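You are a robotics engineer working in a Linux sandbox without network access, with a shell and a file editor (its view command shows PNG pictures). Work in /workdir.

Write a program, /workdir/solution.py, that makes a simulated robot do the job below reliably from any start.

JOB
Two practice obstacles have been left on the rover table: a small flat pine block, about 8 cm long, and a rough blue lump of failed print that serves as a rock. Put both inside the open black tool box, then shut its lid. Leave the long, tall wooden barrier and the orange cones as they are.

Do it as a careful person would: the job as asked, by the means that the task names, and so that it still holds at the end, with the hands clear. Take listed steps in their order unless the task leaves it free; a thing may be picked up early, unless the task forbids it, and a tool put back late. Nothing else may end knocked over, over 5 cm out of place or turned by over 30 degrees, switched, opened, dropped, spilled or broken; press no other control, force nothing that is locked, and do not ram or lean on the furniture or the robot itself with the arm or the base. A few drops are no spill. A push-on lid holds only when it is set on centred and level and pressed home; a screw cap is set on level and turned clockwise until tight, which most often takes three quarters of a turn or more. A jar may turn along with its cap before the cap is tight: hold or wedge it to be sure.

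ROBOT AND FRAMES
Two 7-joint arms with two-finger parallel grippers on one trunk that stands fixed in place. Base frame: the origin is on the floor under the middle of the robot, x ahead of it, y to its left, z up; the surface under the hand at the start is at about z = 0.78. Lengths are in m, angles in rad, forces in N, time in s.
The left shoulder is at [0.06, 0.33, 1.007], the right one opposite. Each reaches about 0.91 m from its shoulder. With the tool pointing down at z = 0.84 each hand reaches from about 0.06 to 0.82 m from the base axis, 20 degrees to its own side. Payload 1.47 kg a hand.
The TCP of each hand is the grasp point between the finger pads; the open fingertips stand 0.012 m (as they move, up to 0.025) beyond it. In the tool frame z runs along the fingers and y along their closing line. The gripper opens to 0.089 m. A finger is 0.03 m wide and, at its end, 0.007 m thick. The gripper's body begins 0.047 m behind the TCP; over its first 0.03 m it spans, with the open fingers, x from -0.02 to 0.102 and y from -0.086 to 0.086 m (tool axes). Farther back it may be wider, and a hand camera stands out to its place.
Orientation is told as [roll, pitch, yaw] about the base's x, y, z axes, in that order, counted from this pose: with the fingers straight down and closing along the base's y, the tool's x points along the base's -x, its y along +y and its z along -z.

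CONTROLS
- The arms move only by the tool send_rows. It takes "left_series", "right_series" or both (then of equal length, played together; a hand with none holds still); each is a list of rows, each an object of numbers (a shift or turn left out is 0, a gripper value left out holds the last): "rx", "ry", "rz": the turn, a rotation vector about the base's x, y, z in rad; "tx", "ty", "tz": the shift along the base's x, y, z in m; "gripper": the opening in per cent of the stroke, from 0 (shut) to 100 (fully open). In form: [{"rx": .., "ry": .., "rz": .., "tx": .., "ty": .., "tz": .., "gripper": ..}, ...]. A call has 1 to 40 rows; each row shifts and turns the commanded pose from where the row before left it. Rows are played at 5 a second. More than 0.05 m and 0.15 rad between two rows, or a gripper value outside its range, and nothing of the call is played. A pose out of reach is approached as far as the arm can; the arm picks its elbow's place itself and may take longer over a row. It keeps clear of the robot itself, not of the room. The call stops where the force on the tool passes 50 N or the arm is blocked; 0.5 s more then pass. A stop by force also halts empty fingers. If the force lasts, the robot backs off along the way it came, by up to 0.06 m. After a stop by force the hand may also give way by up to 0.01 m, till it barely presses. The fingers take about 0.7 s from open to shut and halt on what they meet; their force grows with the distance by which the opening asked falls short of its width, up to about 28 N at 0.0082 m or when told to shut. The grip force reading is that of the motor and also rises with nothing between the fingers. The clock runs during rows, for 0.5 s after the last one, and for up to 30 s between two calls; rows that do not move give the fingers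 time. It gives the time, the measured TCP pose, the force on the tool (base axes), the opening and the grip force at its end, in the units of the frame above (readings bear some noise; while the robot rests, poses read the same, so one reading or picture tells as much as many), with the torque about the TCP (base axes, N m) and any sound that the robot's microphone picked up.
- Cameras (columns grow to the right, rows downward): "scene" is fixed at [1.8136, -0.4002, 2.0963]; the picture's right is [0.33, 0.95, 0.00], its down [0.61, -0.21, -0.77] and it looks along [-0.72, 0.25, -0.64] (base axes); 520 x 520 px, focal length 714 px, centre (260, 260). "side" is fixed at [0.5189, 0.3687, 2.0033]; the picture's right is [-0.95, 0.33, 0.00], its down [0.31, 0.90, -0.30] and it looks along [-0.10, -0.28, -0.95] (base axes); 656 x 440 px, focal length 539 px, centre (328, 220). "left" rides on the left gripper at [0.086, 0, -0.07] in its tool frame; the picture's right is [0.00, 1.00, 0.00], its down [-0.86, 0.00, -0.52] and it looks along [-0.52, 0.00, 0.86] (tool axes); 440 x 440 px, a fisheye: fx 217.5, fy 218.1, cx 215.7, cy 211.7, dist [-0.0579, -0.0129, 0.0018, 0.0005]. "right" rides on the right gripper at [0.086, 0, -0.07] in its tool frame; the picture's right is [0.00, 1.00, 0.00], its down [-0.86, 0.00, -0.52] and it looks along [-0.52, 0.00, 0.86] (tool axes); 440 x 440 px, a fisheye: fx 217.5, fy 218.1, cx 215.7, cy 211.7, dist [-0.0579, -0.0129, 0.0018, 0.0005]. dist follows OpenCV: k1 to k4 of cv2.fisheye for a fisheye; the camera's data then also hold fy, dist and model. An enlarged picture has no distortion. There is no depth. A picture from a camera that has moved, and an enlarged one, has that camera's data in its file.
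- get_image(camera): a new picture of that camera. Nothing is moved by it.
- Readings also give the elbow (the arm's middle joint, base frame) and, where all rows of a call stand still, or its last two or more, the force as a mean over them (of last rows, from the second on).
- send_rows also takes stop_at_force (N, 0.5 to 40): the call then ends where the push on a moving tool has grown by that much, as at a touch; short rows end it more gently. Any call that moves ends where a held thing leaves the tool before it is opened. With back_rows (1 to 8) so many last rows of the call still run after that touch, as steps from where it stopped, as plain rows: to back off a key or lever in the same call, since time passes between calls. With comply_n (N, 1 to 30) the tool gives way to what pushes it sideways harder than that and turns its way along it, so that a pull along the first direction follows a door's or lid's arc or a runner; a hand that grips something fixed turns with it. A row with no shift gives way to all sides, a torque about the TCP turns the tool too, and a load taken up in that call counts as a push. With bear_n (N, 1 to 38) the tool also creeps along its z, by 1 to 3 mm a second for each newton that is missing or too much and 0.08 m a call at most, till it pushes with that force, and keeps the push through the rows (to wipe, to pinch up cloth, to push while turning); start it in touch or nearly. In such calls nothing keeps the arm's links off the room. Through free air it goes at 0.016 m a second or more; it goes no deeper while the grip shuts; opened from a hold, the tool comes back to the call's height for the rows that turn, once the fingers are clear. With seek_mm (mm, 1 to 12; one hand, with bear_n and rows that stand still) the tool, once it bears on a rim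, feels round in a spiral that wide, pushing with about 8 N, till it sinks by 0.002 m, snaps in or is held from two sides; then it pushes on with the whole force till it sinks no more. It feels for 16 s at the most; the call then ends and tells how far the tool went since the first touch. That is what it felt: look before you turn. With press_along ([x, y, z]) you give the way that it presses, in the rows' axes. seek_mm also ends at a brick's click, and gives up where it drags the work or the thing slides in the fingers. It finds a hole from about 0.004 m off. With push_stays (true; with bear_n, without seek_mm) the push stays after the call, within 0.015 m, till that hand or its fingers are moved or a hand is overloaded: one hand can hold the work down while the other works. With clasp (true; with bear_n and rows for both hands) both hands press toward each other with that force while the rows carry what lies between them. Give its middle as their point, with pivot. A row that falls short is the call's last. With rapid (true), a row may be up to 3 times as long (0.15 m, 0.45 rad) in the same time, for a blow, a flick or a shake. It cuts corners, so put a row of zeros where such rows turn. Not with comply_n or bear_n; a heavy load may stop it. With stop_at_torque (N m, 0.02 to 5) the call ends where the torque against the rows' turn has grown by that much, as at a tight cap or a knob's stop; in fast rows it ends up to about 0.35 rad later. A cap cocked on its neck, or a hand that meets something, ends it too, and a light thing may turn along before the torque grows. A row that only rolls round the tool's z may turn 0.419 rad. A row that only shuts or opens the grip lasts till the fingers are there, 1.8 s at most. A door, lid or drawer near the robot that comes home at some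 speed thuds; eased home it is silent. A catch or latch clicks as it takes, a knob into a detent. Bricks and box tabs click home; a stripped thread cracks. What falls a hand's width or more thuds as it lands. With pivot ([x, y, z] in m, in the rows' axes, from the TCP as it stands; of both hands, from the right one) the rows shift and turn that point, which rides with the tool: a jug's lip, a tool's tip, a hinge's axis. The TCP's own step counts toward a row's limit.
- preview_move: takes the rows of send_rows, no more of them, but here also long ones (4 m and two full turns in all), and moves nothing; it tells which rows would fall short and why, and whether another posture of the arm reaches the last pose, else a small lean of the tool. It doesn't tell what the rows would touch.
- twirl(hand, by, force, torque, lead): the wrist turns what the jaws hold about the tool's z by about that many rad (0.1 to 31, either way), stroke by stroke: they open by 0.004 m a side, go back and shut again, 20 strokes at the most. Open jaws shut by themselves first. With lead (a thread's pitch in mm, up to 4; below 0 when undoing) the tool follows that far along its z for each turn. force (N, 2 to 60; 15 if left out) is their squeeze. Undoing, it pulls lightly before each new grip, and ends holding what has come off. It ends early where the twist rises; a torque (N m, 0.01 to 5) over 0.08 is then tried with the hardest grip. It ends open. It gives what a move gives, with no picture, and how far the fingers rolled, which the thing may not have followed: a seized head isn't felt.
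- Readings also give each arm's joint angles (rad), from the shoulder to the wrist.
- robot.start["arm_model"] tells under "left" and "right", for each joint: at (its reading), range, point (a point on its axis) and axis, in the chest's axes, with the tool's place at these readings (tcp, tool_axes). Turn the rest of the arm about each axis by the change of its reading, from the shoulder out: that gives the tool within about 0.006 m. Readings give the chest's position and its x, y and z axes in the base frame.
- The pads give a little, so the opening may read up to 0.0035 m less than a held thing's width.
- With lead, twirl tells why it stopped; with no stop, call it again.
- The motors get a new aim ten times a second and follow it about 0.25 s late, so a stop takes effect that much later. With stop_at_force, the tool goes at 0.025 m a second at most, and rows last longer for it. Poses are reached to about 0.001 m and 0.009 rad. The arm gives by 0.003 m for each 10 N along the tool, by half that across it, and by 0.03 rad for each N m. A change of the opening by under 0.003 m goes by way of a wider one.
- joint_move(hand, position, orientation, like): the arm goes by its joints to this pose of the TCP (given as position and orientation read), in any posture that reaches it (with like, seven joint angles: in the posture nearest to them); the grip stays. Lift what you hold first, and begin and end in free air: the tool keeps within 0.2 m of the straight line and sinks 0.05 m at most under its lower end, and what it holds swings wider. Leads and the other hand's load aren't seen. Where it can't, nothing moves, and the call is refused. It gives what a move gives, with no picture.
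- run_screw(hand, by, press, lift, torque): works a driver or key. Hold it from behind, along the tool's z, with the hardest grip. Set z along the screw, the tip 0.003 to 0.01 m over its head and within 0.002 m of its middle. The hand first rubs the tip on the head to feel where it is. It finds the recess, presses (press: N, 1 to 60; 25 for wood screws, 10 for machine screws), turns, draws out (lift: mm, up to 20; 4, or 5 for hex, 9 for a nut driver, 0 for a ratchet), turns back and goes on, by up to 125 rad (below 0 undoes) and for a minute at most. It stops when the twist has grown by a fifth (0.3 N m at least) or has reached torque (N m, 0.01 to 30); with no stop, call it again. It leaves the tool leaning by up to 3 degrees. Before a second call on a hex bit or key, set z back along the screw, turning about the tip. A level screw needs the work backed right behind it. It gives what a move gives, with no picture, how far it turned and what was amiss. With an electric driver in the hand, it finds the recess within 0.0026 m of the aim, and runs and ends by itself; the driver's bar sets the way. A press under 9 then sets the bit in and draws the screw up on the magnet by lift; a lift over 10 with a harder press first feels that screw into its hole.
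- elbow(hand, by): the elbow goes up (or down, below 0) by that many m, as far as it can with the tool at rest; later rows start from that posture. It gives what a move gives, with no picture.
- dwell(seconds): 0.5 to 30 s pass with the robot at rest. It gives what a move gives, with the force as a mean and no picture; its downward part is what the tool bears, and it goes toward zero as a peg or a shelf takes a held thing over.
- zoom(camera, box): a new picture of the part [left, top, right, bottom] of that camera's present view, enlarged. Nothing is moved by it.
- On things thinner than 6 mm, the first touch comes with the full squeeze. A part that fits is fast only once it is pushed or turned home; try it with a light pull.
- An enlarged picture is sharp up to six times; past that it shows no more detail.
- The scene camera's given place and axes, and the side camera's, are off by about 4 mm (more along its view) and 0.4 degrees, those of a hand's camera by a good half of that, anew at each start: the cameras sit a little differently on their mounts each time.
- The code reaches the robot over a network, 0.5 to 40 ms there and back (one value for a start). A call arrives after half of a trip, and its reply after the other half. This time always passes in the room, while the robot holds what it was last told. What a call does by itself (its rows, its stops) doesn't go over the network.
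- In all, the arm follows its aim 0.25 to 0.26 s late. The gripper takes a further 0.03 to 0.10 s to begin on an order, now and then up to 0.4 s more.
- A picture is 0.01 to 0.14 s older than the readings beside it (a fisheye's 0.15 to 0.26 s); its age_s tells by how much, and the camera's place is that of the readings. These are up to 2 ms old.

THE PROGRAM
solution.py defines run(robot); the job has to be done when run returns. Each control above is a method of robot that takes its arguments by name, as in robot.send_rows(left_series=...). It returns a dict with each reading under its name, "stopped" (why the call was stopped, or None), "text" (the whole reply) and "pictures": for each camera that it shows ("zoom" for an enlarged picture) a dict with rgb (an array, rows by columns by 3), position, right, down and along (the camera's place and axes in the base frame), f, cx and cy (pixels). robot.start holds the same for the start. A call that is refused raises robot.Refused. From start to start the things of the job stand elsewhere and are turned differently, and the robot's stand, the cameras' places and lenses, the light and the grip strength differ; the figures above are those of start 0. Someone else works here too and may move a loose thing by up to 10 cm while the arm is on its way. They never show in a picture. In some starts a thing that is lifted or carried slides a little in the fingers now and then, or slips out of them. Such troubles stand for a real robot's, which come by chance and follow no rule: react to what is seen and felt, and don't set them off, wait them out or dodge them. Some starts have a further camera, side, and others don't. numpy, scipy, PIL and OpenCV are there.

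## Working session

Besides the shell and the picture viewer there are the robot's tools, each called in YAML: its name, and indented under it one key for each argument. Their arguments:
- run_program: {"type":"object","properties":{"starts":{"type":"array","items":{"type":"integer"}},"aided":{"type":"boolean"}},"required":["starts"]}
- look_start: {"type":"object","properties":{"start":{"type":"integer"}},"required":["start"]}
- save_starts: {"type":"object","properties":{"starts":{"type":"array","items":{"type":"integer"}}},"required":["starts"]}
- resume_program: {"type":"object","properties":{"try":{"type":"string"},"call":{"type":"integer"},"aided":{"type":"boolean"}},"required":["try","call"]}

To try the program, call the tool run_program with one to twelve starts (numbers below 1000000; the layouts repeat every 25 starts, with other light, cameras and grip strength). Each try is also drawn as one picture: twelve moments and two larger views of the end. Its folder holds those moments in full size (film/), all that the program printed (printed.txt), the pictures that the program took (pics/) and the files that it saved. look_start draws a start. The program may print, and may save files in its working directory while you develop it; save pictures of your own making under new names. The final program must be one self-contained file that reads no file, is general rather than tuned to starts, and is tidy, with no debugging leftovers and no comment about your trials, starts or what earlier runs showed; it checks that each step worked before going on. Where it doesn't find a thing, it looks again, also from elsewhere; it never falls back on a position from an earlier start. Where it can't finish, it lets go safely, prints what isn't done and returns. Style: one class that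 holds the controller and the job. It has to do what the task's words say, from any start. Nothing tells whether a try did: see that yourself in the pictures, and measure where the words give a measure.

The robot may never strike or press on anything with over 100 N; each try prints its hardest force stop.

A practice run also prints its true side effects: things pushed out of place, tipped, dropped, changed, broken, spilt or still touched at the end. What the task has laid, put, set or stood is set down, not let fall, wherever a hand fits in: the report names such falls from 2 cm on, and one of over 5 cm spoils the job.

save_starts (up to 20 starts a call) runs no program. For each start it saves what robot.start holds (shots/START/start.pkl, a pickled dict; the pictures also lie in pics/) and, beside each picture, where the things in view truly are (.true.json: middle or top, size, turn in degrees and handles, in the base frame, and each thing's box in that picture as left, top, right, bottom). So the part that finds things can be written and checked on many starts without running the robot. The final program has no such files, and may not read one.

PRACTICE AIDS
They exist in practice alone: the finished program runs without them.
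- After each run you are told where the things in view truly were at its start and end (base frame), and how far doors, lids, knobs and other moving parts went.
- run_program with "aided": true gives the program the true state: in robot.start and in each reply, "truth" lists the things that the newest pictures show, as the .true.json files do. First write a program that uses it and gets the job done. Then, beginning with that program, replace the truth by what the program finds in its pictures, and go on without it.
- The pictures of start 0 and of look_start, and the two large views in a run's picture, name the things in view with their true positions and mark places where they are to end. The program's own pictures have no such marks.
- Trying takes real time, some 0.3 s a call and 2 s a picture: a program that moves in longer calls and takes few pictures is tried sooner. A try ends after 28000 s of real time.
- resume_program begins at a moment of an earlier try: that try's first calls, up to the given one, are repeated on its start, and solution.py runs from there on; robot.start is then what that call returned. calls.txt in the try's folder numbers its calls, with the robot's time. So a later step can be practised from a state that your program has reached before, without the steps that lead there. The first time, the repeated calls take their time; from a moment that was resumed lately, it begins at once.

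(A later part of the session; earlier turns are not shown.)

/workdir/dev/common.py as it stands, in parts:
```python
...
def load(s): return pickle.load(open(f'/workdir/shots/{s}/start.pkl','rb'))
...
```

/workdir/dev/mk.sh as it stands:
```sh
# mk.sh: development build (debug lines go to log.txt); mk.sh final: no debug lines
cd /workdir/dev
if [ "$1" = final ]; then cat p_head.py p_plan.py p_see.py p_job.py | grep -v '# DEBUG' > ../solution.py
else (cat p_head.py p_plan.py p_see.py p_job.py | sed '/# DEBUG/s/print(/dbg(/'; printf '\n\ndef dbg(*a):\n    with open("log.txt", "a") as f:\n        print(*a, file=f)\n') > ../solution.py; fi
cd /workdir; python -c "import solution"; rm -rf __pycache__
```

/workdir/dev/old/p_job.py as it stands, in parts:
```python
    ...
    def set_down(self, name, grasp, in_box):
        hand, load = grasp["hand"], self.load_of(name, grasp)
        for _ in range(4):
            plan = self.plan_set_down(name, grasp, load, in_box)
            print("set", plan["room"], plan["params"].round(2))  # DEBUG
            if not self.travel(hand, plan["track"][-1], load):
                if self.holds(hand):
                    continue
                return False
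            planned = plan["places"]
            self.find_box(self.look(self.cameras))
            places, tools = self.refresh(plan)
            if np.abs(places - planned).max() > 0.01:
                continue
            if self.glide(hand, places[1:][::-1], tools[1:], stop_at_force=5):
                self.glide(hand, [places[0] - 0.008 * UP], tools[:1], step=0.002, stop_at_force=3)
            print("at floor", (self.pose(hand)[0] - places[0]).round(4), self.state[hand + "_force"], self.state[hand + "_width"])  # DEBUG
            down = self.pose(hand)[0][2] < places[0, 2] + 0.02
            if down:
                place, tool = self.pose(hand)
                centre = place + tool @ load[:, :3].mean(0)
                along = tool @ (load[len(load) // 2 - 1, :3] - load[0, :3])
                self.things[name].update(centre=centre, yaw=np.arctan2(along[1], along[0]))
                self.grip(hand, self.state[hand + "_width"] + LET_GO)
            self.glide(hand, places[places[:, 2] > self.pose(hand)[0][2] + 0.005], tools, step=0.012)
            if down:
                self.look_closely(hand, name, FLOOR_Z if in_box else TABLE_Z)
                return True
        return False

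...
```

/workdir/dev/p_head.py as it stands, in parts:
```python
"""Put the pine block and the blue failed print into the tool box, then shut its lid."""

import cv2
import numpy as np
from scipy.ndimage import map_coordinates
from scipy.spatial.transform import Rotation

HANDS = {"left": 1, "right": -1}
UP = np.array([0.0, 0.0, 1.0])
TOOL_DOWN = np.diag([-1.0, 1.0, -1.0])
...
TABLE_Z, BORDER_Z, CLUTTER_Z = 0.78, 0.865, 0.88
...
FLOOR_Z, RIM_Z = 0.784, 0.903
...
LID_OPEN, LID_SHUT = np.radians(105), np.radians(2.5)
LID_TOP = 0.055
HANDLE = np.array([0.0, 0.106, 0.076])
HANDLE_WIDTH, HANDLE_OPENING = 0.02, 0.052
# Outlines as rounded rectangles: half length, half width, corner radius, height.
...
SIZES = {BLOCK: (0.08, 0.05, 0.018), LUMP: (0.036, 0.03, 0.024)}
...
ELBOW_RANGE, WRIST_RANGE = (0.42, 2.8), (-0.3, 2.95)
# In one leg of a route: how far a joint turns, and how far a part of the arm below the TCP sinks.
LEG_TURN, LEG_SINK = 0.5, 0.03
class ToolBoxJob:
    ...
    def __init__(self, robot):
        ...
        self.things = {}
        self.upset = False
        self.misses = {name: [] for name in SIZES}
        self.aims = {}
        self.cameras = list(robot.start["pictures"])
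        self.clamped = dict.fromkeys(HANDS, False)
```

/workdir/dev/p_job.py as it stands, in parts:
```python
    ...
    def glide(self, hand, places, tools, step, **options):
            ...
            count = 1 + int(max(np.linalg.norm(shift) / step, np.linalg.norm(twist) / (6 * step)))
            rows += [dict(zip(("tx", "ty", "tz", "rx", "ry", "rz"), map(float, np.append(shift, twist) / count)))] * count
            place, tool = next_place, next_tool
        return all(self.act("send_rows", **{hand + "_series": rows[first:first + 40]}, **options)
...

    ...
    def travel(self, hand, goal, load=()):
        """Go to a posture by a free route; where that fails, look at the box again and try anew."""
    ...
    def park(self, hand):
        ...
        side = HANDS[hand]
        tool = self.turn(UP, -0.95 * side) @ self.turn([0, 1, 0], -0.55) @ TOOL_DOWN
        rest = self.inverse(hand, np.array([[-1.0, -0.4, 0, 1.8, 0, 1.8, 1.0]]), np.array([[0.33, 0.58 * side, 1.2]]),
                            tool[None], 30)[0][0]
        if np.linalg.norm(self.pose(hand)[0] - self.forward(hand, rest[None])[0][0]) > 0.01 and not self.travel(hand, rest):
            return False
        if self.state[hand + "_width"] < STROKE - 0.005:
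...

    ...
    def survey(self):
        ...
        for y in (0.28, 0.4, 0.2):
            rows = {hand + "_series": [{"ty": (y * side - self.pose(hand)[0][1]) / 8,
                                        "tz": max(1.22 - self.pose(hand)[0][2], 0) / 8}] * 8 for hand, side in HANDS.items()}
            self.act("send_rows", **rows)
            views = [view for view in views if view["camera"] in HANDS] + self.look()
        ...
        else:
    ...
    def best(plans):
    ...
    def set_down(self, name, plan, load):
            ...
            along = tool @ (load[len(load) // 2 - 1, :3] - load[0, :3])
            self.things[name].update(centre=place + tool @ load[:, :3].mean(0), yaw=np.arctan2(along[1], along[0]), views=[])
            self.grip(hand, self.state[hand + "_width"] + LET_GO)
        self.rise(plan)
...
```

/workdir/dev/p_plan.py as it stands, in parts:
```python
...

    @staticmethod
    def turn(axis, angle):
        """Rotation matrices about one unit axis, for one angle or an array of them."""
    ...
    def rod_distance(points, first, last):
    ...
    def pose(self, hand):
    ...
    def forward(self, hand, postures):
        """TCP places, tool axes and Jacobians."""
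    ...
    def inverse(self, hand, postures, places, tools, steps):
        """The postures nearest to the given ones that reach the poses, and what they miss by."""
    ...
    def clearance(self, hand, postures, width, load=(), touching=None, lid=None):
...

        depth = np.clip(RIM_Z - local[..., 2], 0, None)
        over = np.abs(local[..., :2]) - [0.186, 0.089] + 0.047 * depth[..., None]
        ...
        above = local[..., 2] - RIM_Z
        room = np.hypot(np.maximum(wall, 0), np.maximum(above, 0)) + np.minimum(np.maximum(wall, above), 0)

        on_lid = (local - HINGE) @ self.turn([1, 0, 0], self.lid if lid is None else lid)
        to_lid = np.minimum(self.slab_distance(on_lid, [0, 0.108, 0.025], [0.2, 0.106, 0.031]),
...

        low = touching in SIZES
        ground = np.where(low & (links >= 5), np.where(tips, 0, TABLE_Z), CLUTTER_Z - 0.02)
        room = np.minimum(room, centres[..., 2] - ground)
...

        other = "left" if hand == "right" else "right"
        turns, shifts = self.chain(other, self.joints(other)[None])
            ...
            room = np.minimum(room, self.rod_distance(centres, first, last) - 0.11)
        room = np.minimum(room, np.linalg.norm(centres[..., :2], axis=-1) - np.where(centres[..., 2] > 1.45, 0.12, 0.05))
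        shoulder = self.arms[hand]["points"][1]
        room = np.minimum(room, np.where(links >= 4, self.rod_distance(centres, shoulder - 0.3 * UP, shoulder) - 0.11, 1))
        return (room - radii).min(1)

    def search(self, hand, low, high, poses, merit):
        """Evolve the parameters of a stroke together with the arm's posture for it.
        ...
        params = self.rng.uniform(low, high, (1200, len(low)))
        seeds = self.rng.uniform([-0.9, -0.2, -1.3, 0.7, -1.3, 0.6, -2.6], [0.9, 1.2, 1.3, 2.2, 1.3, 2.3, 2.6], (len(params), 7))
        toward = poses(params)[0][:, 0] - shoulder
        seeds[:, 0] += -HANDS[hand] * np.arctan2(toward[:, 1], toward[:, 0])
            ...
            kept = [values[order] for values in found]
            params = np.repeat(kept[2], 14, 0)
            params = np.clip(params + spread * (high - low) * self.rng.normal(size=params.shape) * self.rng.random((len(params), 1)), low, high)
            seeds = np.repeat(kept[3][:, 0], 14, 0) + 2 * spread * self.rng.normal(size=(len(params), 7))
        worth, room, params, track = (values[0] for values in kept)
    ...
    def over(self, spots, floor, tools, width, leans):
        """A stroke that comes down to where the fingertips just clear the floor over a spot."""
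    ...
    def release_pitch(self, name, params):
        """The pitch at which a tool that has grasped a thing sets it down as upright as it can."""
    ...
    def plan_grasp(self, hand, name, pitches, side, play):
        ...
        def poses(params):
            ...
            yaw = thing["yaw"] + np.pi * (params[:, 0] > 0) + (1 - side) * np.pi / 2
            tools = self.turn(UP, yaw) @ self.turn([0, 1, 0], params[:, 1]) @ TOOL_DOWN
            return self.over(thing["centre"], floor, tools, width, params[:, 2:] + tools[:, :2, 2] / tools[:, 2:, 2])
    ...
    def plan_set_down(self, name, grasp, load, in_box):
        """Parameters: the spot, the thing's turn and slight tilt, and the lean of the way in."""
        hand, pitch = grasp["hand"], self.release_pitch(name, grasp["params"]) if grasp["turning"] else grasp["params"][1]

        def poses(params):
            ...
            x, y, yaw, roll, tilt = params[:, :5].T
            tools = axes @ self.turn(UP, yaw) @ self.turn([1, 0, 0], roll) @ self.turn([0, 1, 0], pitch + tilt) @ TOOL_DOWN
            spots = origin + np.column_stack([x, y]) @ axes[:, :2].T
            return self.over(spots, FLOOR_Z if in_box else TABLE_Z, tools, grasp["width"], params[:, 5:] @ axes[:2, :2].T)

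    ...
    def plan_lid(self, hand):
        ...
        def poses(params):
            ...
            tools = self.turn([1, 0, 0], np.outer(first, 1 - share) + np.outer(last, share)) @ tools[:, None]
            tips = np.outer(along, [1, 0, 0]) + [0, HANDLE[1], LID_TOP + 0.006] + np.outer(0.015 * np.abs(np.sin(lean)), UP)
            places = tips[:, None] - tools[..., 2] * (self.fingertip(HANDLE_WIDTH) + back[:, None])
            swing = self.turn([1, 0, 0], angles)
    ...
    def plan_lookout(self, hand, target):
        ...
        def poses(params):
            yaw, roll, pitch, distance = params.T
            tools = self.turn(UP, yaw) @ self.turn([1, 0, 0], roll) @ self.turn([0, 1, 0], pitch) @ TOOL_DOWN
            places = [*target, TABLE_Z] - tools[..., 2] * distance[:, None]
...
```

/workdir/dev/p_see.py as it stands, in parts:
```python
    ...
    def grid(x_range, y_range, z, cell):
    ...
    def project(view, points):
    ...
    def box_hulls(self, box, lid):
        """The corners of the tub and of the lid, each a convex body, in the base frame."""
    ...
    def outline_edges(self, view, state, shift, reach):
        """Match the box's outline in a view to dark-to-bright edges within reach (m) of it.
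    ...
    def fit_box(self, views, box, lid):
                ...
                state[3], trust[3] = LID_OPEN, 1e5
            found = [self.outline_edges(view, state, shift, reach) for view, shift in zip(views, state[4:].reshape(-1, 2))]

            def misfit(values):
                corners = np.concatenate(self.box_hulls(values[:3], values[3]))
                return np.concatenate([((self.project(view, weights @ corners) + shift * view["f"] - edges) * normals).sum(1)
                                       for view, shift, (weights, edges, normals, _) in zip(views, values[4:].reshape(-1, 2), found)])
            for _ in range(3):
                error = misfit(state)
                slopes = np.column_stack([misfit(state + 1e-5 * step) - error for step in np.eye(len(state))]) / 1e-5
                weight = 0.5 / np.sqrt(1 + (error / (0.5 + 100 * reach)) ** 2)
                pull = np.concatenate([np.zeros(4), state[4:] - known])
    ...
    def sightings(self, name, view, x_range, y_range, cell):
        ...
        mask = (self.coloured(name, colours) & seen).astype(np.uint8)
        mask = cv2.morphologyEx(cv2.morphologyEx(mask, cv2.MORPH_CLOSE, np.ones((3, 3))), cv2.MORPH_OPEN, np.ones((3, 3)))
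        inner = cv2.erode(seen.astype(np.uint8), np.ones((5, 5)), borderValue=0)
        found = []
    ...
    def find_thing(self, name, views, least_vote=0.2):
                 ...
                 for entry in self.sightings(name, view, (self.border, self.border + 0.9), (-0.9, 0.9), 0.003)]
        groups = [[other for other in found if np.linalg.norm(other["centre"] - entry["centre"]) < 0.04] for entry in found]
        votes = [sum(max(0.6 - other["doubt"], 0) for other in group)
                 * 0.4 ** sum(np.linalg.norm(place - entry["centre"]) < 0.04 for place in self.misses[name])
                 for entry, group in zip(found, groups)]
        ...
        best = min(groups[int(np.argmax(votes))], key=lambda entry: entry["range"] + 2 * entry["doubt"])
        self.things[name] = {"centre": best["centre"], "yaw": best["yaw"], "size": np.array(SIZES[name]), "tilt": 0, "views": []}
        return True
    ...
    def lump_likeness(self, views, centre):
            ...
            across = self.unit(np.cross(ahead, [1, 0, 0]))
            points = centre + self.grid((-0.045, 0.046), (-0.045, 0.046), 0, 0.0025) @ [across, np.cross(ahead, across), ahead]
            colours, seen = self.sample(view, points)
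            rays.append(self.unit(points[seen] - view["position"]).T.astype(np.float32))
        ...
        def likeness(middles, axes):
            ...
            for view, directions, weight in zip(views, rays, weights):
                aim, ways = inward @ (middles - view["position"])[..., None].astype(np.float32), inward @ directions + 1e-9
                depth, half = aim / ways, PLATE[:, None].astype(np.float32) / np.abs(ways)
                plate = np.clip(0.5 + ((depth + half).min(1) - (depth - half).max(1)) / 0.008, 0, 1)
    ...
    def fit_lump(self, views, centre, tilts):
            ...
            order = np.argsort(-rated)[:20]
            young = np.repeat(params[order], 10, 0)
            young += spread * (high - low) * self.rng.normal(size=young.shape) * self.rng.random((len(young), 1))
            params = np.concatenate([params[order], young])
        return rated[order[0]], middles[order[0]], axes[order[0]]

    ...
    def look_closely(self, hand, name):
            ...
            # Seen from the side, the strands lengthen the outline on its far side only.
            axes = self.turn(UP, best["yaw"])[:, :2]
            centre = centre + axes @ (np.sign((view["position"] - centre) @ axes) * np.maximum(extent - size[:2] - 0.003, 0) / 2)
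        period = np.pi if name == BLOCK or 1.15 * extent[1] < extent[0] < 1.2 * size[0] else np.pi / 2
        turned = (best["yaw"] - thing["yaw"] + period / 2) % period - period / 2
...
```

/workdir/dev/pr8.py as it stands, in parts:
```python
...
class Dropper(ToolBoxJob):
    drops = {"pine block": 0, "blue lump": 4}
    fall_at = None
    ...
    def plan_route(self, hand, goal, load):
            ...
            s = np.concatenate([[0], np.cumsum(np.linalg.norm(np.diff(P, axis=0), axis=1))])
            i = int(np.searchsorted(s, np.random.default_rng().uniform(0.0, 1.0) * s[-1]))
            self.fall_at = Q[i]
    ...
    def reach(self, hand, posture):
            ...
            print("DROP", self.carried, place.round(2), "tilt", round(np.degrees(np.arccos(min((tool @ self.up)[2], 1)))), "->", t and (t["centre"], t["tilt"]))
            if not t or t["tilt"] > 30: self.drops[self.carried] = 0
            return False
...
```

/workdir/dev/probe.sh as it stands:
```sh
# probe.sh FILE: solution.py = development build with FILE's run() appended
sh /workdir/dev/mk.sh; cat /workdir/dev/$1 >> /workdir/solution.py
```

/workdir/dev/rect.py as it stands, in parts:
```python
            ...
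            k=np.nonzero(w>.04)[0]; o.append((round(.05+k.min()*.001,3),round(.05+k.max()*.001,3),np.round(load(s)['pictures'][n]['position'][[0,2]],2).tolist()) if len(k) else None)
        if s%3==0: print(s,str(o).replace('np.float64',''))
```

```bash
cd /workdir/dev; python - <<'E'
def sub(f,a,b):
    s=open(f).read(); assert s.count(a)==1,(f,a,s.count(a)); open(f,'w').write(s.replace(a,b))
H,P,S,J='p_head.py','p_plan.py','p_see.py','p_job.py'
sub(H,'''"""Put the pine block and the blue failed print into the tool box, then shut its lid."""
''','''"""Put the pine block and the blue failed print into the tool box, then shut its lid.

The box is found by its dark outline and the two things by their colour and size. Every move is
planned with a model of the arms, so that they keep clear of the open lid and of the table's other
things. Each thing is set down on the box's floor, and the lid is guided shut by its handle.
"""
''')
sub(H,'''        self.upset = False
        self.misses = {name: [] for name in SIZES}
        self.aims = {}
''','''        # Whether the lump may lie tipped, where things were looked for in vain, and the fixed cameras' aim errors.
        self.upset = False
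        self.misses = {name: [] for name in SIZES}
        self.aims = {}
''')
# clearance
sub(P,'''        depth = np.clip(RIM_Z''','''        # The box's tapered walls, then its lid and handle.
        depth = np.clip(RIM_Z''')
sub(P,'''np.minimum(np.maximum(wall, above), 0)

        on_lid''','''np.minimum(np.maximum(wall, above), 0)
        on_lid''')
sub(P,'''        low = touching in SIZES
''','''        # The table, its border and the things on it.
        low = touching in SIZES
''')
sub(P,'''        other = "left" if''','''        # The other arm, the trunk and the arm's own shoulder.
        other = "left" if''')
sub(P,'''        room = np.minimum(room, np.linalg.norm(centres[..., :2], axis=-1) - np.where(centres[..., 2] > 1.45, 0.12, 0.05))
        shoulder = self.arms[hand]["points"][1]
        room = np.minimum(room, np.where(links >= 4, self.rod_distance(centres, shoulder - 0.3 * UP, shoulder) - 0.11, 1))
        return (room - radii).min(1)
''','''        to_trunk = np.linalg.norm(centres[..., :2], axis=-1) - np.where(centres[..., 2] > 1.45, 0.12, 0.05)
        shoulder = self.arms[hand]["points"][1]
        to_shoulder = np.where(links >= 4, self.rod_distance(centres, shoulder - 0.3 * UP, shoulder) - 0.11, 1)
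        return (np.minimum(room, np.minimum(to_trunk, to_shoulder)) - radii).min(1)
''')
sub(P,'''        seeds = self.rng.uniform([-0.9, -0.2, -1.3, 0.7, -1.3, 0.6, -2.6], [0.9, 1.2, 1.3, 2.2, 1.3, 2.3, 2.6], (len(params), 7))
''','''        seeds = self.rng.uniform(*SEED_POSTURES, (len(params), 7))
''')
sub(H,'''# In one leg of a route''','''# The joint angles between which a search for a posture begins.
SEED_POSTURES = [-0.9, -0.2, -1.3, 0.7, -1.3, 0.6, -2.6], [0.9, 1.2, 1.3, 2.2, 1.3, 2.3, 2.6]
# In one leg of a route''')
sub(P,'''            params = np.repeat(kept[2], 14, 0)
            params = np.clip(params + spread * (high - low) * self.rng.normal(size=params.shape) * self.rng.random((len(params), 1)), low, high)
''','''            params = np.clip(self.offspring(kept[2], 14, spread * (high - low)), low, high)
''')
sub(P,'''    def search(self''','''    def offspring(self, parents, count, spread):
        """So many randomly changed copies of each row of parameters."""
        copies = np.repeat(parents, count, 0)
        return copies + spread * self.rng.normal(size=copies.shape) * self.rng.random((len(copies), 1))

    def search(self''')
sub(S,'''            young = np.repeat(params[order], 10, 0)
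            young += spread * (high - low) * self.rng.normal(size=young.shape) * self.rng.random((len(young), 1))
            params = np.concatenate([params[order], young])
''','''            params = np.concatenate([params[order], self.offspring(params[order], 10, spread * (high - low))])
''')
sub(P,'''        hand, pitch = grasp["hand"], self.release_pitch(name, grasp["params"]) if grasp["turning"] else grasp["params"][1]
''','''        hand, floor = grasp["hand"], FLOOR_Z if in_box else TABLE_Z
        pitch = self.release_pitch(name, grasp["params"]) if grasp["turning"] else grasp["params"][1]
''')
sub(P,'''            tools = axes @ self.turn(UP, yaw) @ self.turn([1, 0, 0], roll) @ self.turn([0, 1, 0], pitch + tilt) @ TOOL_DOWN
''','''            tools = axes @ self.tool_axes(yaw, roll, pitch + tilt)
''')
sub(P,'self.over(spots, FLOOR_Z if in_box else TABLE_Z, tools,','self.over(spots, floor, tools,')
sub(P,'tools = self.turn(UP, yaw) @ self.turn([1, 0, 0], roll) @ self.turn([0, 1, 0], pitch) @ TOOL_DOWN','tools = self.tool_axes(yaw, roll, pitch)')
sub(P,'tools = self.turn(UP, yaw) @ self.turn([0, 1, 0], params[:, 1]) @ TOOL_DOWN','tools = self.tool_axes(yaw, 0, params[:, 1])')
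sub(J,'tool = self.turn(UP, -0.95 * side) @ self.turn([0, 1, 0], -0.55) @ TOOL_DOWN','tool = self.tool_axes(-0.95 * side, 0, -0.55)')
sub(P,'''    @staticmethod
    def unit(''','''    def tool_axes(self, yaw, roll, pitch):
        """The axes of a downward tool that is pitched about its closing line, then rolled and turned."""
        return self.turn(UP, yaw) @ self.turn([1, 0, 0], roll) @ self.turn([0, 1, 0], pitch) @ TOOL_DOWN

    @staticmethod
    def unit(''')
sub(P,'''            tips = np.outer(along, [1, 0, 0]) + [0, HANDLE[1], LID_TOP + 0.006] + np.outer(0.015 * np.abs(np.sin(lean)), UP)
''','''            tips = np.column_stack([along, np.zeros_like(along), 0.015 * np.abs(np.sin(lean))]) + HANDLE_GRIP
''')
sub(H,'''LID_TOP = 0.055
HANDLE = np.array([0.0, 0.106, 0.076])
''','''# Where the fingertips stand when they grip the handle, just over the lid's top.
HANDLE_GRIP = np.array([0.0, 0.106, 0.061])
''')
sub(S,'''            found = [self.outline_edges(view, state, shift, reach) for view, shift in zip(views, state[4:].reshape(-1, 2))]

            def misfit(values):
                corners = np.concatenate(self.box_hulls(values[:3], values[3]))
                return np.concatenate([((self.project(view, weights @ corners) + shift * view["f"] - edges) * normals).sum(1)
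                                       for view, shift, (weights, edges, normals, _) in zip(views, values[4:].reshape(-1, 2), found)])
''','''            found = [self.outline_edges(view, state, shift, reach)
                     for view, shift in zip(views, state[4:].reshape(-1, 2))]

            def misfit(values):
                corners, gaps = np.concatenate(self.box_hulls(values[:3], values[3])), []
                for view, shift, (weights, edges, normals, _) in zip(views, values[4:].reshape(-1, 2), found):
                    gaps.append(((self.project(view, weights @ corners) + shift * view["f"] - edges) * normals).sum(1))
                return np.concatenate(gaps)

''')
sub(S,'''        mask = cv2.morphologyEx(cv2.morphologyEx(mask, cv2.MORPH_CLOSE, np.ones((3, 3))), cv2.MORPH_OPEN, np.ones((3, 3)))
''','''        for operation in (cv2.MORPH_CLOSE, cv2.MORPH_OPEN):
            mask = cv2.morphologyEx(mask, operation, np.ones((3, 3)))
''')
sub(S,'''        groups = [[other for other in found if np.linalg.norm(other["centre"] - entry["centre"]) < 0.04] for entry in found]
''','''        groups = [[other for other in found if np.linalg.norm(other["centre"] - entry["centre"]) < 0.04]
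                  for entry in found]
''')
sub(S,'''{"centre": best["centre"], "yaw": best["yaw"], "size": np.array(SIZES[name]), "tilt": 0, "views": []}''','''dict(centre=best["centre"], yaw=best["yaw"], size=np.array(SIZES[name]), tilt=0, views=[])''')
sub(S,'''            points = centre + self.grid((-0.045, 0.046), (-0.045, 0.046), 0, 0.0025) @ [across, np.cross(ahead, across), ahead]
''','''            window = self.grid((-0.045, 0.046), (-0.045, 0.046), 0, 0.0025)
            points = centre + window @ [across, np.cross(ahead, across), ahead]
''')
sub(S,'''                aim, ways = inward @ (middles - view["position"])[..., None].astype(np.float32), inward @ directions + 1e-9
''','''                aim = inward @ (middles - view["position"])[..., None].astype(np.float32)
                ways = inward @ directions + 1e-9
''')
sub(S,'''            axes = self.turn(UP, best["yaw"])[:, :2]
            centre = centre + axes @ (np.sign((view["position"] - centre) @ axes) * np.maximum(extent - size[:2] - 0.003, 0) / 2)
''','''            axes, excess = self.turn(UP, best["yaw"])[:, :2], np.maximum(extent - size[:2] - 0.003, 0)
            centre = centre + axes @ (np.sign((view["position"] - centre) @ axes) * excess / 2)
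        # The thing keeps the yaw nearest to its former one; an unclear outline doesn't tell its length from its width.
''')
sub(J,'''            rows += [dict(zip(("tx", "ty", "tz", "rx", "ry", "rz"), map(float, np.append(shift, twist) / count)))] * count
''','''            row = (np.append(shift, twist) / count).tolist()
            rows += [dict(zip(("tx", "ty", "tz", "rx", "ry", "rz"), row))] * count
''')
sub(J,'''        rest = self.inverse(hand, np.array([[-1.0, -0.4, 0, 1.8, 0, 1.8, 1.0]]), np.array([[0.33, 0.58 * side, 1.2]]),
                            tool[None], 30)[0][0]
        if np.linalg.norm(self.pose(hand)[0] - self.forward(hand, rest[None])[0][0]) > 0.01 and not self.travel(hand, rest):
''','''        place, seed = np.array([0.33, 0.58 * side, 1.2]), np.array([-1.0, -0.4, 0, 1.8, 0, 1.8, 1.0])
        rest = self.inverse(hand, seed[None], place[None], tool[None], 30)[0][0]
        if np.linalg.norm(self.pose(hand)[0] - place) > 0.01 and not self.travel(hand, rest):
''')
sub(J,'''            rows = {hand + "_series": [{"ty": (y * side - self.pose(hand)[0][1]) / 8,
                                        "tz": max(1.22 - self.pose(hand)[0][2], 0) / 8}] * 8 for hand, side in HANDS.items()}
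''','''            rows = {}
            for hand, side in HANDS.items():
                place = self.pose(hand)[0]
                rows[hand + "_series"] = [{"ty": (y * side - place[1]) / 8, "tz": max(1.22 - place[2], 0) / 8}] * 8
''')
sub(J,'''            self.things[name].update(centre=place + tool @ load[:, :3].mean(0), yaw=np.arctan2(along[1], along[0]), views=[])
''','''            centre = place + tool @ load[:, :3].mean(0)
            self.things[name].update(centre=centre, yaw=np.arctan2(along[1], along[0]), views=[])
''')
E
sh mk.sh final; cd ..; awk 'length>120{print FNR": "$0}' solution.py; grep -n -e LID_TOP -e 'HANDLE\[' solution.py; sed -n '/--- the job/,$p' solution.py
```

```text
    # ------------------------------------------------------------------ the job

    def survey(self):
        """Find the table's border and the box, from the start and from further out; park the arms."""
        views = [self.view(camera, picture) for camera, picture in self.robot.start["pictures"].items()]
        for y in (0.28, 0.4, 0.2):
            rows = {}
            for hand, side in HANDS.items():
                place = self.pose(hand)[0]
                rows[hand + "_series"] = [{"ty": (y * side - place[1]) / 8, "tz": max(1.22 - place[2], 0) / 8}] * 8
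            self.act("send_rows", **rows)
            views = [view for view in views if view["camera"] in HANDS] + self.look()
            if self.find_border(views) and self.find_box(views):
                break
        else:
            return False
        self.park_both()
        self.aims.clear()
        views = [view for view in views if view["camera"] in HANDS] + self.look()
        self.find_box(views)
        for name in SIZES:
            self.find_thing(name, views)
        return True

    def seek(self, name):
        """Look for a thing from the rests, then from above the box and the table all round it."""
        self.park_both()
        views = self.look()
        self.find_box(views)
        if self.find_thing(name, views):
            return True
        targets = [self.box[:2]] + [(self.border + x, y * side) for x, y in ((0.12, 0.2), (0.35, 0.45), (0.7, 0.3))
                                    for side in HANDS.values()]
        for target in targets:
            plan = self.best(self.plan_lookout(hand, target) for hand in HANDS)
            if plan:
                found = self.travel(plan["hand"], plan["entry"]) and self.find_thing(name, self.look(plan["hand"]))
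                self.park(plan["hand"])
                if found:
                    return True
        return False

    @staticmethod
    def best(plans):
        return max(filter(None, plans), key=lambda plan: plan["worth"], default=None)

    def choose_grasp(self, name):
        """The best grasp of either hand; "direct" tells whether that hand gets the thing into the box.

        A tipped lump is first stood up on the table.
        """
        if self.things[name]["tilt"]:
            grasp = self.best(self.plan_grasp(hand, name, PITCH_RANGE, side, play)
                              for hand in HANDS for side in (0, 1) for play in (0.04, 0.018))
            return grasp and dict(grasp, direct=False)
        grasps = []
        for style in GRASP_STYLES:
            for grasp in filter(None, (self.plan_grasp(hand, name, *style) for hand in HANDS)):
                onward = self.plan_set_down(name, grasp, self.load_of(name, grasp), True)
                grasp.update(direct=bool(onward), worth=grasp["worth"] + (onward["worth"] if onward else -0.03),
                             roomy=bool(onward) and min(onward["room"], grasp["room"]) > GOOD_ROOM)
                grasps.append(grasp)
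            if any(grasp["roomy"] for grasp in grasps):
                break
        return self.best(grasps)

    def confirm(self, name, grasp, limit):
        """Measure a thing from where the hand is; True if the grasp, adjusted to that, is still the one to take."""
        return (self.look_closely(grasp["hand"], name) and not self.stowed(name)
                and grasp["turning"] == (self.things[name]["tilt"] > 0) and self.adjust(grasp, limit))

    def lose(self, name):
        """Forget a thing that has got away from the fingers; the lump may have come to lie tipped."""
        self.things.pop(name, None)
        self.upset |= name == LUMP

    def pick_up(self, name, grasp):
        """Take a thing up, measuring it twice on the way down; True if the fingers hold it at the top."""
        hand = grasp["hand"]
        self.grip(hand, grasp["opening"])
        if not (self.travel(hand, grasp["entry"]) and self.confirm(name, grasp, 0.035)):
            return False
        ready = (self.glide(hand, grasp["places"][:4], grasp["tools"][:4], 0.015, stop_at_force=6)
                 and self.confirm(name, grasp, 0.015))
        if ready:
            untouched = self.glide(hand, grasp["places"][3:], grasp["tools"][3:], 0.004, stop_at_force=4)
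            if np.linalg.norm(self.pose(hand)[0] - grasp["places"][-1]) < (0.012 if untouched else 0.004):
                self.grip(hand, 0)
                if not self.holds(hand) or self.state[hand + "_width"] > grasp["opening"] - 0.004:
                    self.grip(hand, grasp["opening"])
        self.rise(grasp)
        if ready and not self.holds(hand):
            self.lose(name)
        return self.holds(hand)

    def set_down(self, name, plan, load):
        """Lower the held thing until the floor takes it, and let go only then; True if it lies there."""
        hand, places, tools = plan["hand"], plan["places"], plan["tools"]
        if self.glide(hand, places[:-1], tools[:-1], 0.015, stop_at_force=5):
            self.glide(hand, [places[-1] - 0.008 * UP], tools[-1:], 0.002, stop_at_force=3)
        place, tool = self.pose(hand)
        down = self.holds(hand) and place[2] < places[-1, 2] + 0.028
        if down:
            along = tool @ (load[len(load) // 2 - 1, :3] - load[0, :3])
            centre = place + tool @ load[:, :3].mean(0)
            self.things[name].update(centre=centre, yaw=np.arctan2(along[1], along[0]), views=[])
            self.grip(hand, self.state[hand + "_width"] + LET_GO)
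        self.rise(plan)
        return down and self.find_box(self.look()) and self.look_closely(hand, name)

    def carry(self, name, grasp):
        """Bring the held thing into the box, or else within the other arm's reach, or else back."""
        hand, load = grasp["hand"], self.load_of(name, grasp)
        for attempt in range(7):
            plan = self.plan_set_down(name, grasp, load, grasp["direct"]) if attempt < 5 else grasp
            if (plan and self.travel(hand, plan["entry"], load)
                    and (plan is grasp or self.find_box(self.look()) and self.adjust(plan, 0.02))
                    and self.set_down(name, plan, load)):
                return
            if not self.holds(hand):
                break
        self.let_go(hand)
        self.lose(name)

    def let_go(self, hand):
        """Lower whatever the hand still holds onto what lies under it."""
        if self.holds(hand):
            place, tool = self.pose(hand)
            self.glide(hand, [[*place[:2], TABLE_Z]], [tool], 0.005, stop_at_force=3)
            self.grip(hand, self.state[hand + "_width"] + LET_GO)
            self.glide(hand, [place], [tool], 0.012)

    def stow(self, name):
        """Put a thing into the box; True once it has been seen lying there."""
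        for attempt in range(25):
            if name not in self.things and not self.seek(name):
                return False
            if self.stowed(name):
                return True
            grasp = self.choose_grasp(name)
            righting = self.in_box(name) or self.things[name]["tilt"] > 0
            if righting and (not grasp or attempt > 15):
                print("The lump may lie tipped and can't be stood up; it is taken as it lies.")
                self.upset, self.things[name]["tilt"] = False, 0
            elif not grasp:
                self.dismiss(name)
            elif all(self.park(hand) for hand in HANDS if hand != grasp["hand"]) and self.pick_up(name, grasp):
                self.carry(name, grasp)
                self.park(grasp["hand"])
        return self.in_box(name)

    def lower_lid(self, plan):
        """Grip the lid's handle and guide it along its arc until the lid lies on the rim."""
        hand = plan["hand"]
        self.grip(hand, HANDLE_OPENING)
        if not (self.travel(hand, plan["entry"]) and self.find_box(self.look()) and self.adjust(plan, 0.02)):
            return
        places, tools = plan["places"], plan["tools"]
        self.glide(hand, places[:2], tools[:2], 0.005, stop_at_force=4)
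        if np.linalg.norm(self.pose(hand)[0] - places[1]) < 0.008:
            self.grip(hand, 0)
            if abs(self.state[hand + "_width"] - HANDLE_WIDTH) < 0.01:
                for first in range(2, len(places) - 1, 4):
                    arc = slice(first, min(first + 4, len(places) - 1))
                    if not (self.glide(hand, places[arc], tools[arc], 0.008, stop_at_force=20) and self.holds(hand)):
                        break
            self.grip(hand, HANDLE_OPENING)
        place, tool = self.pose(hand)
        self.glide(hand, [place - 0.05 * tool[:, 2]], [tool], 0.012)
        self.find_box(self.look())

    def shut_lid(self):
        """Shut the lid; True once the box is seen shut with the arms at their rests."""
        for attempt in range(6):
            if not self.find_box(self.look()):
                continue
            if self.lid < LID_SHUT:
                return True
            plan = attempt < 5 and self.best(map(self.plan_lid, HANDS))
            if plan:
                self.lower_lid(plan)
                self.park(plan["hand"])
        return False

    def run(self):
        if not self.survey():
            print("Not done: the tool box was not found, so nothing was moved.")
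            return
        for name in SIZES:
            self.stow(name)
        self.park_both()
        views = self.look()
        self.find_box(views)
        for name in SIZES:
            self.find_thing(name, views, 0.7)
        left_out = [name for name in SIZES if not self.stow(name)]
        self.park_both()
        if left_out:
            print("Not done:", " and ".join(left_out), "not in the tool box; its lid is left open.")
        elif not self.shut_lid():
            print("Not done: both things are in the tool box, but its lid is not seen shut.")
        else:
            print("Done: both things are in the tool box and its lid is shut.")


def run(robot):
    ToolBoxJob(robot).run()
```

```bash
cd /workdir/runs; for f in */log.txt; do n=$(grep -c 'left the tool' $f); if [ $n -gt 0 ]; then echo "$f: $(grep -B2 'left the tool' $f | sed 's/np.float64//g; s/array//g' | grep -e 'left the tool' | awk '{print $2,$3}' | tr '\n' ';') finds: $(grep -A6 'left the tool' $f | grep '^find' | sed "s/[()',]//g" | cut -c6-50 | tr '\n' '|')"; fi; done | cut -c1-260
```

```text
008_start11/log.txt: 60.0 send_rows; finds: pine block [scene [0.424 -0.179] 0.08 right [|
008_start14/log.txt: 147.4 joint_move; finds: blue lump [scene [0.509 0.222] 0.07 left [0.5|
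008_start19/log.txt: 53.9 send_rows; finds: pine block [scene [0.386 -0.265] 0.06 right [|
008_start8/log.txt: 55.0 send_rows;100.5 send_rows;144.1 send_rows;197.2 joint_move; finds: pine block [scene [0.509 0.749] 0.69 scene [0|pine block [scene [0.509 0.749] 0.69 scene [0|pine block [scene [0.509 0.749] 0.69 scene [0|pine block [scene [0.609 0.342
017_start30/log.txt: 61.4 send_rows; finds: pine block [scene [0.328 -0.207] 0.05 right [|
017_start31/log.txt: 82.9 send_rows;120.8 send_rows;223.5 send_rows;281.1 joint_move; finds: pine block [scene [0.42 0.808] 0.48 scene [0.|pine block [scene [0.42 0.808] 0.48 scene [0.|blue lump [scene [0.384 0.215] 0.05 right [0.|blue lump [scene [0.424 0.202
021_start1019/log.txt: 56.8 send_rows;246.0 send_rows;331.6 send_rows; finds: 
023_start13/log.txt: 301.9 joint_move; finds: blue lump [scene [0.319 -0.205] 0.26 right [0|
023_start14/log.txt: 59.3 send_rows;98.8 send_rows;146.7 joint_move;377.9 send_rows; finds: pine block [scene [0.678 0.617] 0.54 scene [0|pine block [scene [0.678 0.617] 0.55 scene [0|pine block [scene [0.678 0.617] 0.55 scene [0|blue lump [scene [0.584 0.326]
024_start26/log.txt: 127.5 joint_move; finds: blue lump [scene [0.386 0.192] 0.04 right [0.|
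024_start28/log.txt: 58.5 send_rows;208.4 send_rows; finds: pine block [scene [0.329 -0.19] 0.04 right [0|blue lump [scene [0.359 0.236] 0.05 right [0.|
025_start14/log.txt: 224.5 send_rows;329.1 joint_move;547.0 joint_move; finds: blue lump [scene [0.469 0.226] 0.01 right [0.|blue lump [scene [0.409 0.159] 0.04 right [0.|blue lump [right [0.469 -0.307] 0.0 left [0.4|
```

```bash
cd /workdir/dev; sed 's/"pine block": 0, "blue lump": 4}/"pine block": 1, "blue lump": 1}/; s/uniform(0.0, 1.0)/uniform(0.97, 0.999)/; s/if not t or t\["tilt"\] > 30: self.drops/if True: self.drops/' pr8.py > pr10.py; sh probe.sh pr10.py; grep -n -e 'drops = ' -e 'uniform(0.97' ../solution.py
```

```text
1212:    drops = {"pine block": 1, "blue lump": 1}
1231:            i = int(np.searchsorted(s, np.random.default_rng().uniform(0.97, 0.999) * s[-1]))
```

run_program:
  starts: [0,7,10,16,3]
  aided: true

```text
start 0: the program ran to its end; ended at 274 s after 197 calls; force stops 0; side effects: scrap was dropped, not set down; block was dropped, not set down; picture: runs/026_start0/film.png
truly, at the start (base frame, m): pine block middle [0.39, -0.2, 0.789], turned 180.0 degrees; tool box top [0.709, 0.054, 0.784], turned 132.0 degrees; failed print middle [0.342, 0.334, 0.792], turned 178.0 degrees; tool box lid middle [0.578, -0.062, 0.997], turned to 105.0 degrees (shut 0.0, open 105.0)
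truly, at the end (base frame, m): tool box lid middle [0.714, 0.058, 0.947], turned to -0.0 degrees (shut 0.0, open 105.0); rover power switch middle [0.392, 0.754, 0.836], turned to -12.0 degrees (shut -12.0, open 12.0); rover go button middle [0.45, 0.745, 0.838], slid to -0.0 (shut 0.0, open 0.003); marker cone middle [0.42, -0.7, 0.824], turned -95.0 degrees; rover right wheel middle [0.357, 0.76, 0.812], turned to 0.0 degrees (shut 0.0, open 360.0); rover mode dial middle [0.425, 0.835, 0.844], turned to 0.0 degrees (shut 0.0, open 60.0); rover middle [0.425, 0.789, 0.807], turned 0.0 degrees
truly, parts that move: tool box lid turns from 0 (shut) to 105 (open) degrees: 105 at the start, -0 to 105 on the way, -0 at the end; rover power switch turns from -12 (shut) to 12 (open) degrees: -12 at the start, -12 to -12 on the way, -12 at the end; rover go button slides from 0 (shut) to 3 (open) mm: -0 at the start, -0 to -0 on the way, -0 at the end; rover right wheel turns from 0 (shut) to 360 (open) degrees: 0 at the start, 0 to 0 on the way, 0 at the end; rover mode dial turns from 0 (shut) to 60 (open) degrees: 0 at the start, 0 to 0 on the way, 0 at the end; rover left wheel turns from 0 (shut) to 360 (open) degrees: 0 at the start, 0 to 0 on the way, 0 at the end
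DROP pine block [0.65 0.12 0.99] tilt 7 -> ([0.652, 0.117, 0.793], 0)
DROP blue lump [0.73 0.07 0.98] tilt 5 -> ([0.713, 0.063, 0.796], 0)
Done: both things are in the tool box and its lid is shut.

start 7: the program ran to its end; ended at 221 s after 160 calls; force stops 0; side effects: scrap tipped; scrap was dropped, not set down; picture: runs/026_start7/film.png
truly, at the start (base frame, m): pine block middle [0.34, -0.2, 0.789], turned 180.0 degrees; tool box top [0.677, -0.059, 0.784], turned 161.0 degrees; failed print middle [0.256, 0.287, 0.792], turned 36.0 degrees; tool box lid middle [0.619, -0.224, 0.997], turned to 105.0 degrees (shut 0.0, open 105.0)
truly, at the end (base frame, m): tool box lid middle [0.677, -0.061, 0.947], turned to -0.0 degrees (shut 0.0, open 105.0); rover power switch middle [0.342, 0.754, 0.836], turned to -12.0 degrees (shut -12.0, open 12.0); rover go button middle [0.4, 0.745, 0.838], slid to -0.0 (shut 0.0, open 0.003); marker cone middle [0.37, -0.7, 0.824], turned -95.0 degrees; rover right wheel middle [0.307, 0.76, 0.812], turned to 0.0 degrees (shut 0.0, open 360.0); rover mode dial middle [0.375, 0.835, 0.844], turned to 0.0 degrees (shut 0.0, open 60.0); rover middle [0.375, 0.789, 0.807], turned 0.0 degrees; rover left wheel middle [0.443, 0.76, 0.812], turned to 0.0 degrees (shut 0.0, open 360.0)
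truly, parts that move: tool box lid turns from 0 (shut) to 105 (open) degrees: 105 at the start, -0 to 105 on the way, -0 at the end; rover go button slides from 0 (shut) to 3 (open) mm: -0 at the start, -0 to -0 on the way, -0 at the end; rover power switch turns from -12 (shut) to 12 (open) degrees: -12 at the start, -12 to -12 on the way, -12 at the end; rover right wheel turns from 0 (shut) to 360 (open) degrees: 0 at the start, 0 to 0 on the way, 0 at the end; rover mode dial turns from 0 (shut) to 60 (open) degrees: 0 at the start, 0 to 0 on the way, 0 at the end; rover left wheel turns from 0 (shut) to 360 (open) degrees: 0 at the start, 0 to 0 on the way, 0 at the end
DROP pine block [ 0.62 -0.01  0.98] tilt 3 -> ([0.618, -0.019, 0.793], 0)
DROP blue lump [ 0.72 -0.09  0.98] tilt 5 -> ([0.753, -0.03, 0.798], 112)
The lump may lie tipped and can't be stood up; it is taken as it lies.
Done: both things are in the tool box and its lid is shut.

start 10: the program ran to its end; ended at 290 s after 198 calls; force stops 0; side effects: scrap was dropped, not set down; picture: runs/026_start10/film.png
truly, at the start (base frame, m): pine block middle [0.34, -0.2, 0.789], turned 180.0 degrees; tool box top [0.725, 0.037, 0.784], turned -152.0 degrees; failed print middle [0.297, 0.312, 0.792], turned 160.0 degrees; tool box lid middle [0.807, -0.118, 0.997], turned to 105.0 degrees (shut 0.0, open 105.0)
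truly, at the end (base frame, m): tool box lid middle [0.724, 0.037, 0.947], turned to -0.0 degrees (shut 0.0, open 105.0); rover power switch middle [0.342, 0.754, 0.836], turned to -12.0 degrees (shut -12.0, open 12.0); rover go button middle [0.4, 0.745, 0.838], slid to -0.0 (shut 0.0, open 0.003); marker cone middle [0.37, -0.7, 0.824], turned -95.0 degrees; rover middle [0.375, 0.789, 0.807], turned 0.0 degrees; rover left wheel middle [0.443, 0.76, 0.812], turned to 0.0 degrees (shut 0.0, open 360.0)
truly, parts that move: tool box lid turns from 0 (shut) to 105 (open) degrees: 105 at the start, -0 to 105 on the way, -0 at the end; rover go button slides from 0 (shut) to 3 (open) mm: -0 at the start, -0 to -0 on the way, -0 at the end; rover power switch turns from -12 (shut) to 12 (open) degrees: -12 at the start, -12 to -12 on the way, -12 at the end; rover right wheel turns from 0 (shut) to 360 (open) degrees: 0 at the start, 0 to 0 on the way, 0 at the end; rover mode dial turns from 0 (shut) to 60 (open) degrees: 0 at the start, 0 to 0 on the way, 0 at the end; rover left wheel turns from 0 (shut) to 360 (open) degrees: 0 at the start, 0 to 0 on the way, 0 at the end
DROP pine block [0.72 0.03 0.97] tilt 3 -> ([0.731, 0.025, 0.793], 0)
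DROP blue lump [ 0.63 -0.04  0.98] tilt 1 -> ([0.654, -0.029, 0.796], 0)
Done: both things are in the tool box and its lid is shut.

start 16: the program ran to its end; ended at 263 s after 180 calls; force stops 0; side effects: scrap tipped; scrap was dropped, not set down; block was dropped, not set down; picture: runs/026_start16/film.png
truly, at the start (base frame, m): pine block middle [0.34, -0.15, 0.789], turned -180.0 degrees; tool box top [0.681, 0.107, 0.784], turned 144.0 degrees; failed print middle [0.423, 0.389, 0.792], turned 113.0 degrees; tool box lid middle [0.579, -0.035, 0.997], turned to 105.0 degrees (shut 0.0, open 105.0)
truly, at the end (base frame, m): tool box lid middle [0.684, 0.11, 0.947], turned to -0.0 degrees (shut 0.0, open 105.0); marker cone middle [0.37, -0.65, 0.824], turned -95.0 degrees; rover go button middle [0.4, 0.795, 0.838], slid to -0.0 (shut 0.0, open 0.003); rover power switch middle [0.342, 0.804, 0.836], turned to -12.0 degrees (shut -12.0, open 12.0)
truly, parts that move: tool box lid turns from 0 (shut) to 105 (open) degrees: 105 at the start, -0 to 105 on the way, -0 at the end; rover go button slides from 0 (shut) to 3 (open) mm: -0 at the start, -0 to -0 on the way, -0 at the end; rover power switch turns from -12 (shut) to 12 (open) degrees: -12 at the start, -12 to -12 on the way, -12 at the end; rover right wheel turns from 0 (shut) to 360 (open) degrees: 0 at the start, 0 to 0 on the way, 0 at the end; rover left wheel turns from 0 (shut) to 360 (open) degrees: 0 at the start, 0 to 0 on the way, 0 at the end
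DROP pine block [0.57 0.18 0.98] tilt 3 -> ([0.574, 0.177, 0.793], 0)
DROP blue lump [0.68 0.11 0.98] tilt 4 -> ([0.636, 0.075, 0.795], 114)
The lump may lie tipped and can't be stood up; it is taken as it lies.
Done: both things are in the tool box and its lid is shut.

start 3: the program ran to its end; ended at 297 s after 181 calls; force stops 0; side effects: scrap tipped; scrap was dropped, not set down; picture: runs/026_start3/film.png
truly, at the start (base frame, m): pine block middle [0.34, -0.2, 0.789], turned 180.0 degrees; tool box top [0.748, 0.037, 0.784], turned 84.0 degrees; failed print middle [0.373, 0.223, 0.792], turned 65.0 degrees; tool box lid middle [0.574, 0.055, 0.997], turned to 105.0 degrees (shut 0.0, open 105.0)
truly, at the end (base frame, m): tool box lid middle [0.749, 0.035, 0.947], turned to -0.0 degrees (shut 0.0, open 105.0); rover power switch middle [0.342, 0.754, 0.836], turned to -12.0 degrees (shut -12.0, open 12.0); rover go button middle [0.4, 0.745, 0.838], slid to -0.0 (shut 0.0, open 0.003); marker cone middle [0.37, -0.7, 0.824], turned -95.0 degrees; rover right wheel middle [0.307, 0.76, 0.812], turned to 0.0 degrees (shut 0.0, open 360.0); rover mode dial middle [0.375, 0.835, 0.844], turned to 0.0 degrees (shut 0.0, open 60.0); rover middle [0.375, 0.789, 0.807], turned 0.0 degrees; rover left wheel middle [0.443, 0.76, 0.812], turned to 0.0 degrees (shut 0.0, open 360.0)
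truly, parts that move: tool box lid turns from 0 (shut) to 105 (open) degrees: 105 at the start, -0 to 105 on the way, -0 at the end; rover go button slides from 0 (shut) to 3 (open) mm: -0 at the start, -0 to -0 on the way, -0 at the end; rover power switch turns from -12 (shut) to 12 (open) degrees: -12 at the start, -12 to -12 on the way, -12 at the end; rover right wheel turns from 0 (shut) to 360 (open) degrees: 0 at the start, 0 to 0 on the way, 0 at the end; rover mode dial turns from 0 (shut) to 60 (open) degrees: 0 at the start, 0 to 0 on the way, 0 at the end; rover left wheel turns from 0 (shut) to 360 (open) degrees: 0 at the start, 0 to 0 on the way, 0 at the end
DROP pine block [ 0.72 -0.07  0.98] tilt 10 -> ([0.717, -0.064, 0.793], 0)
DROP blue lump [ 0.7  -0.12  0.98] tilt 4 -> ([0.669, -0.123, 0.798], 112)
The lump may lie tipped and can't be stood up; it is taken as it lies.
Done: both things are in the tool box and its lid is shut.
```

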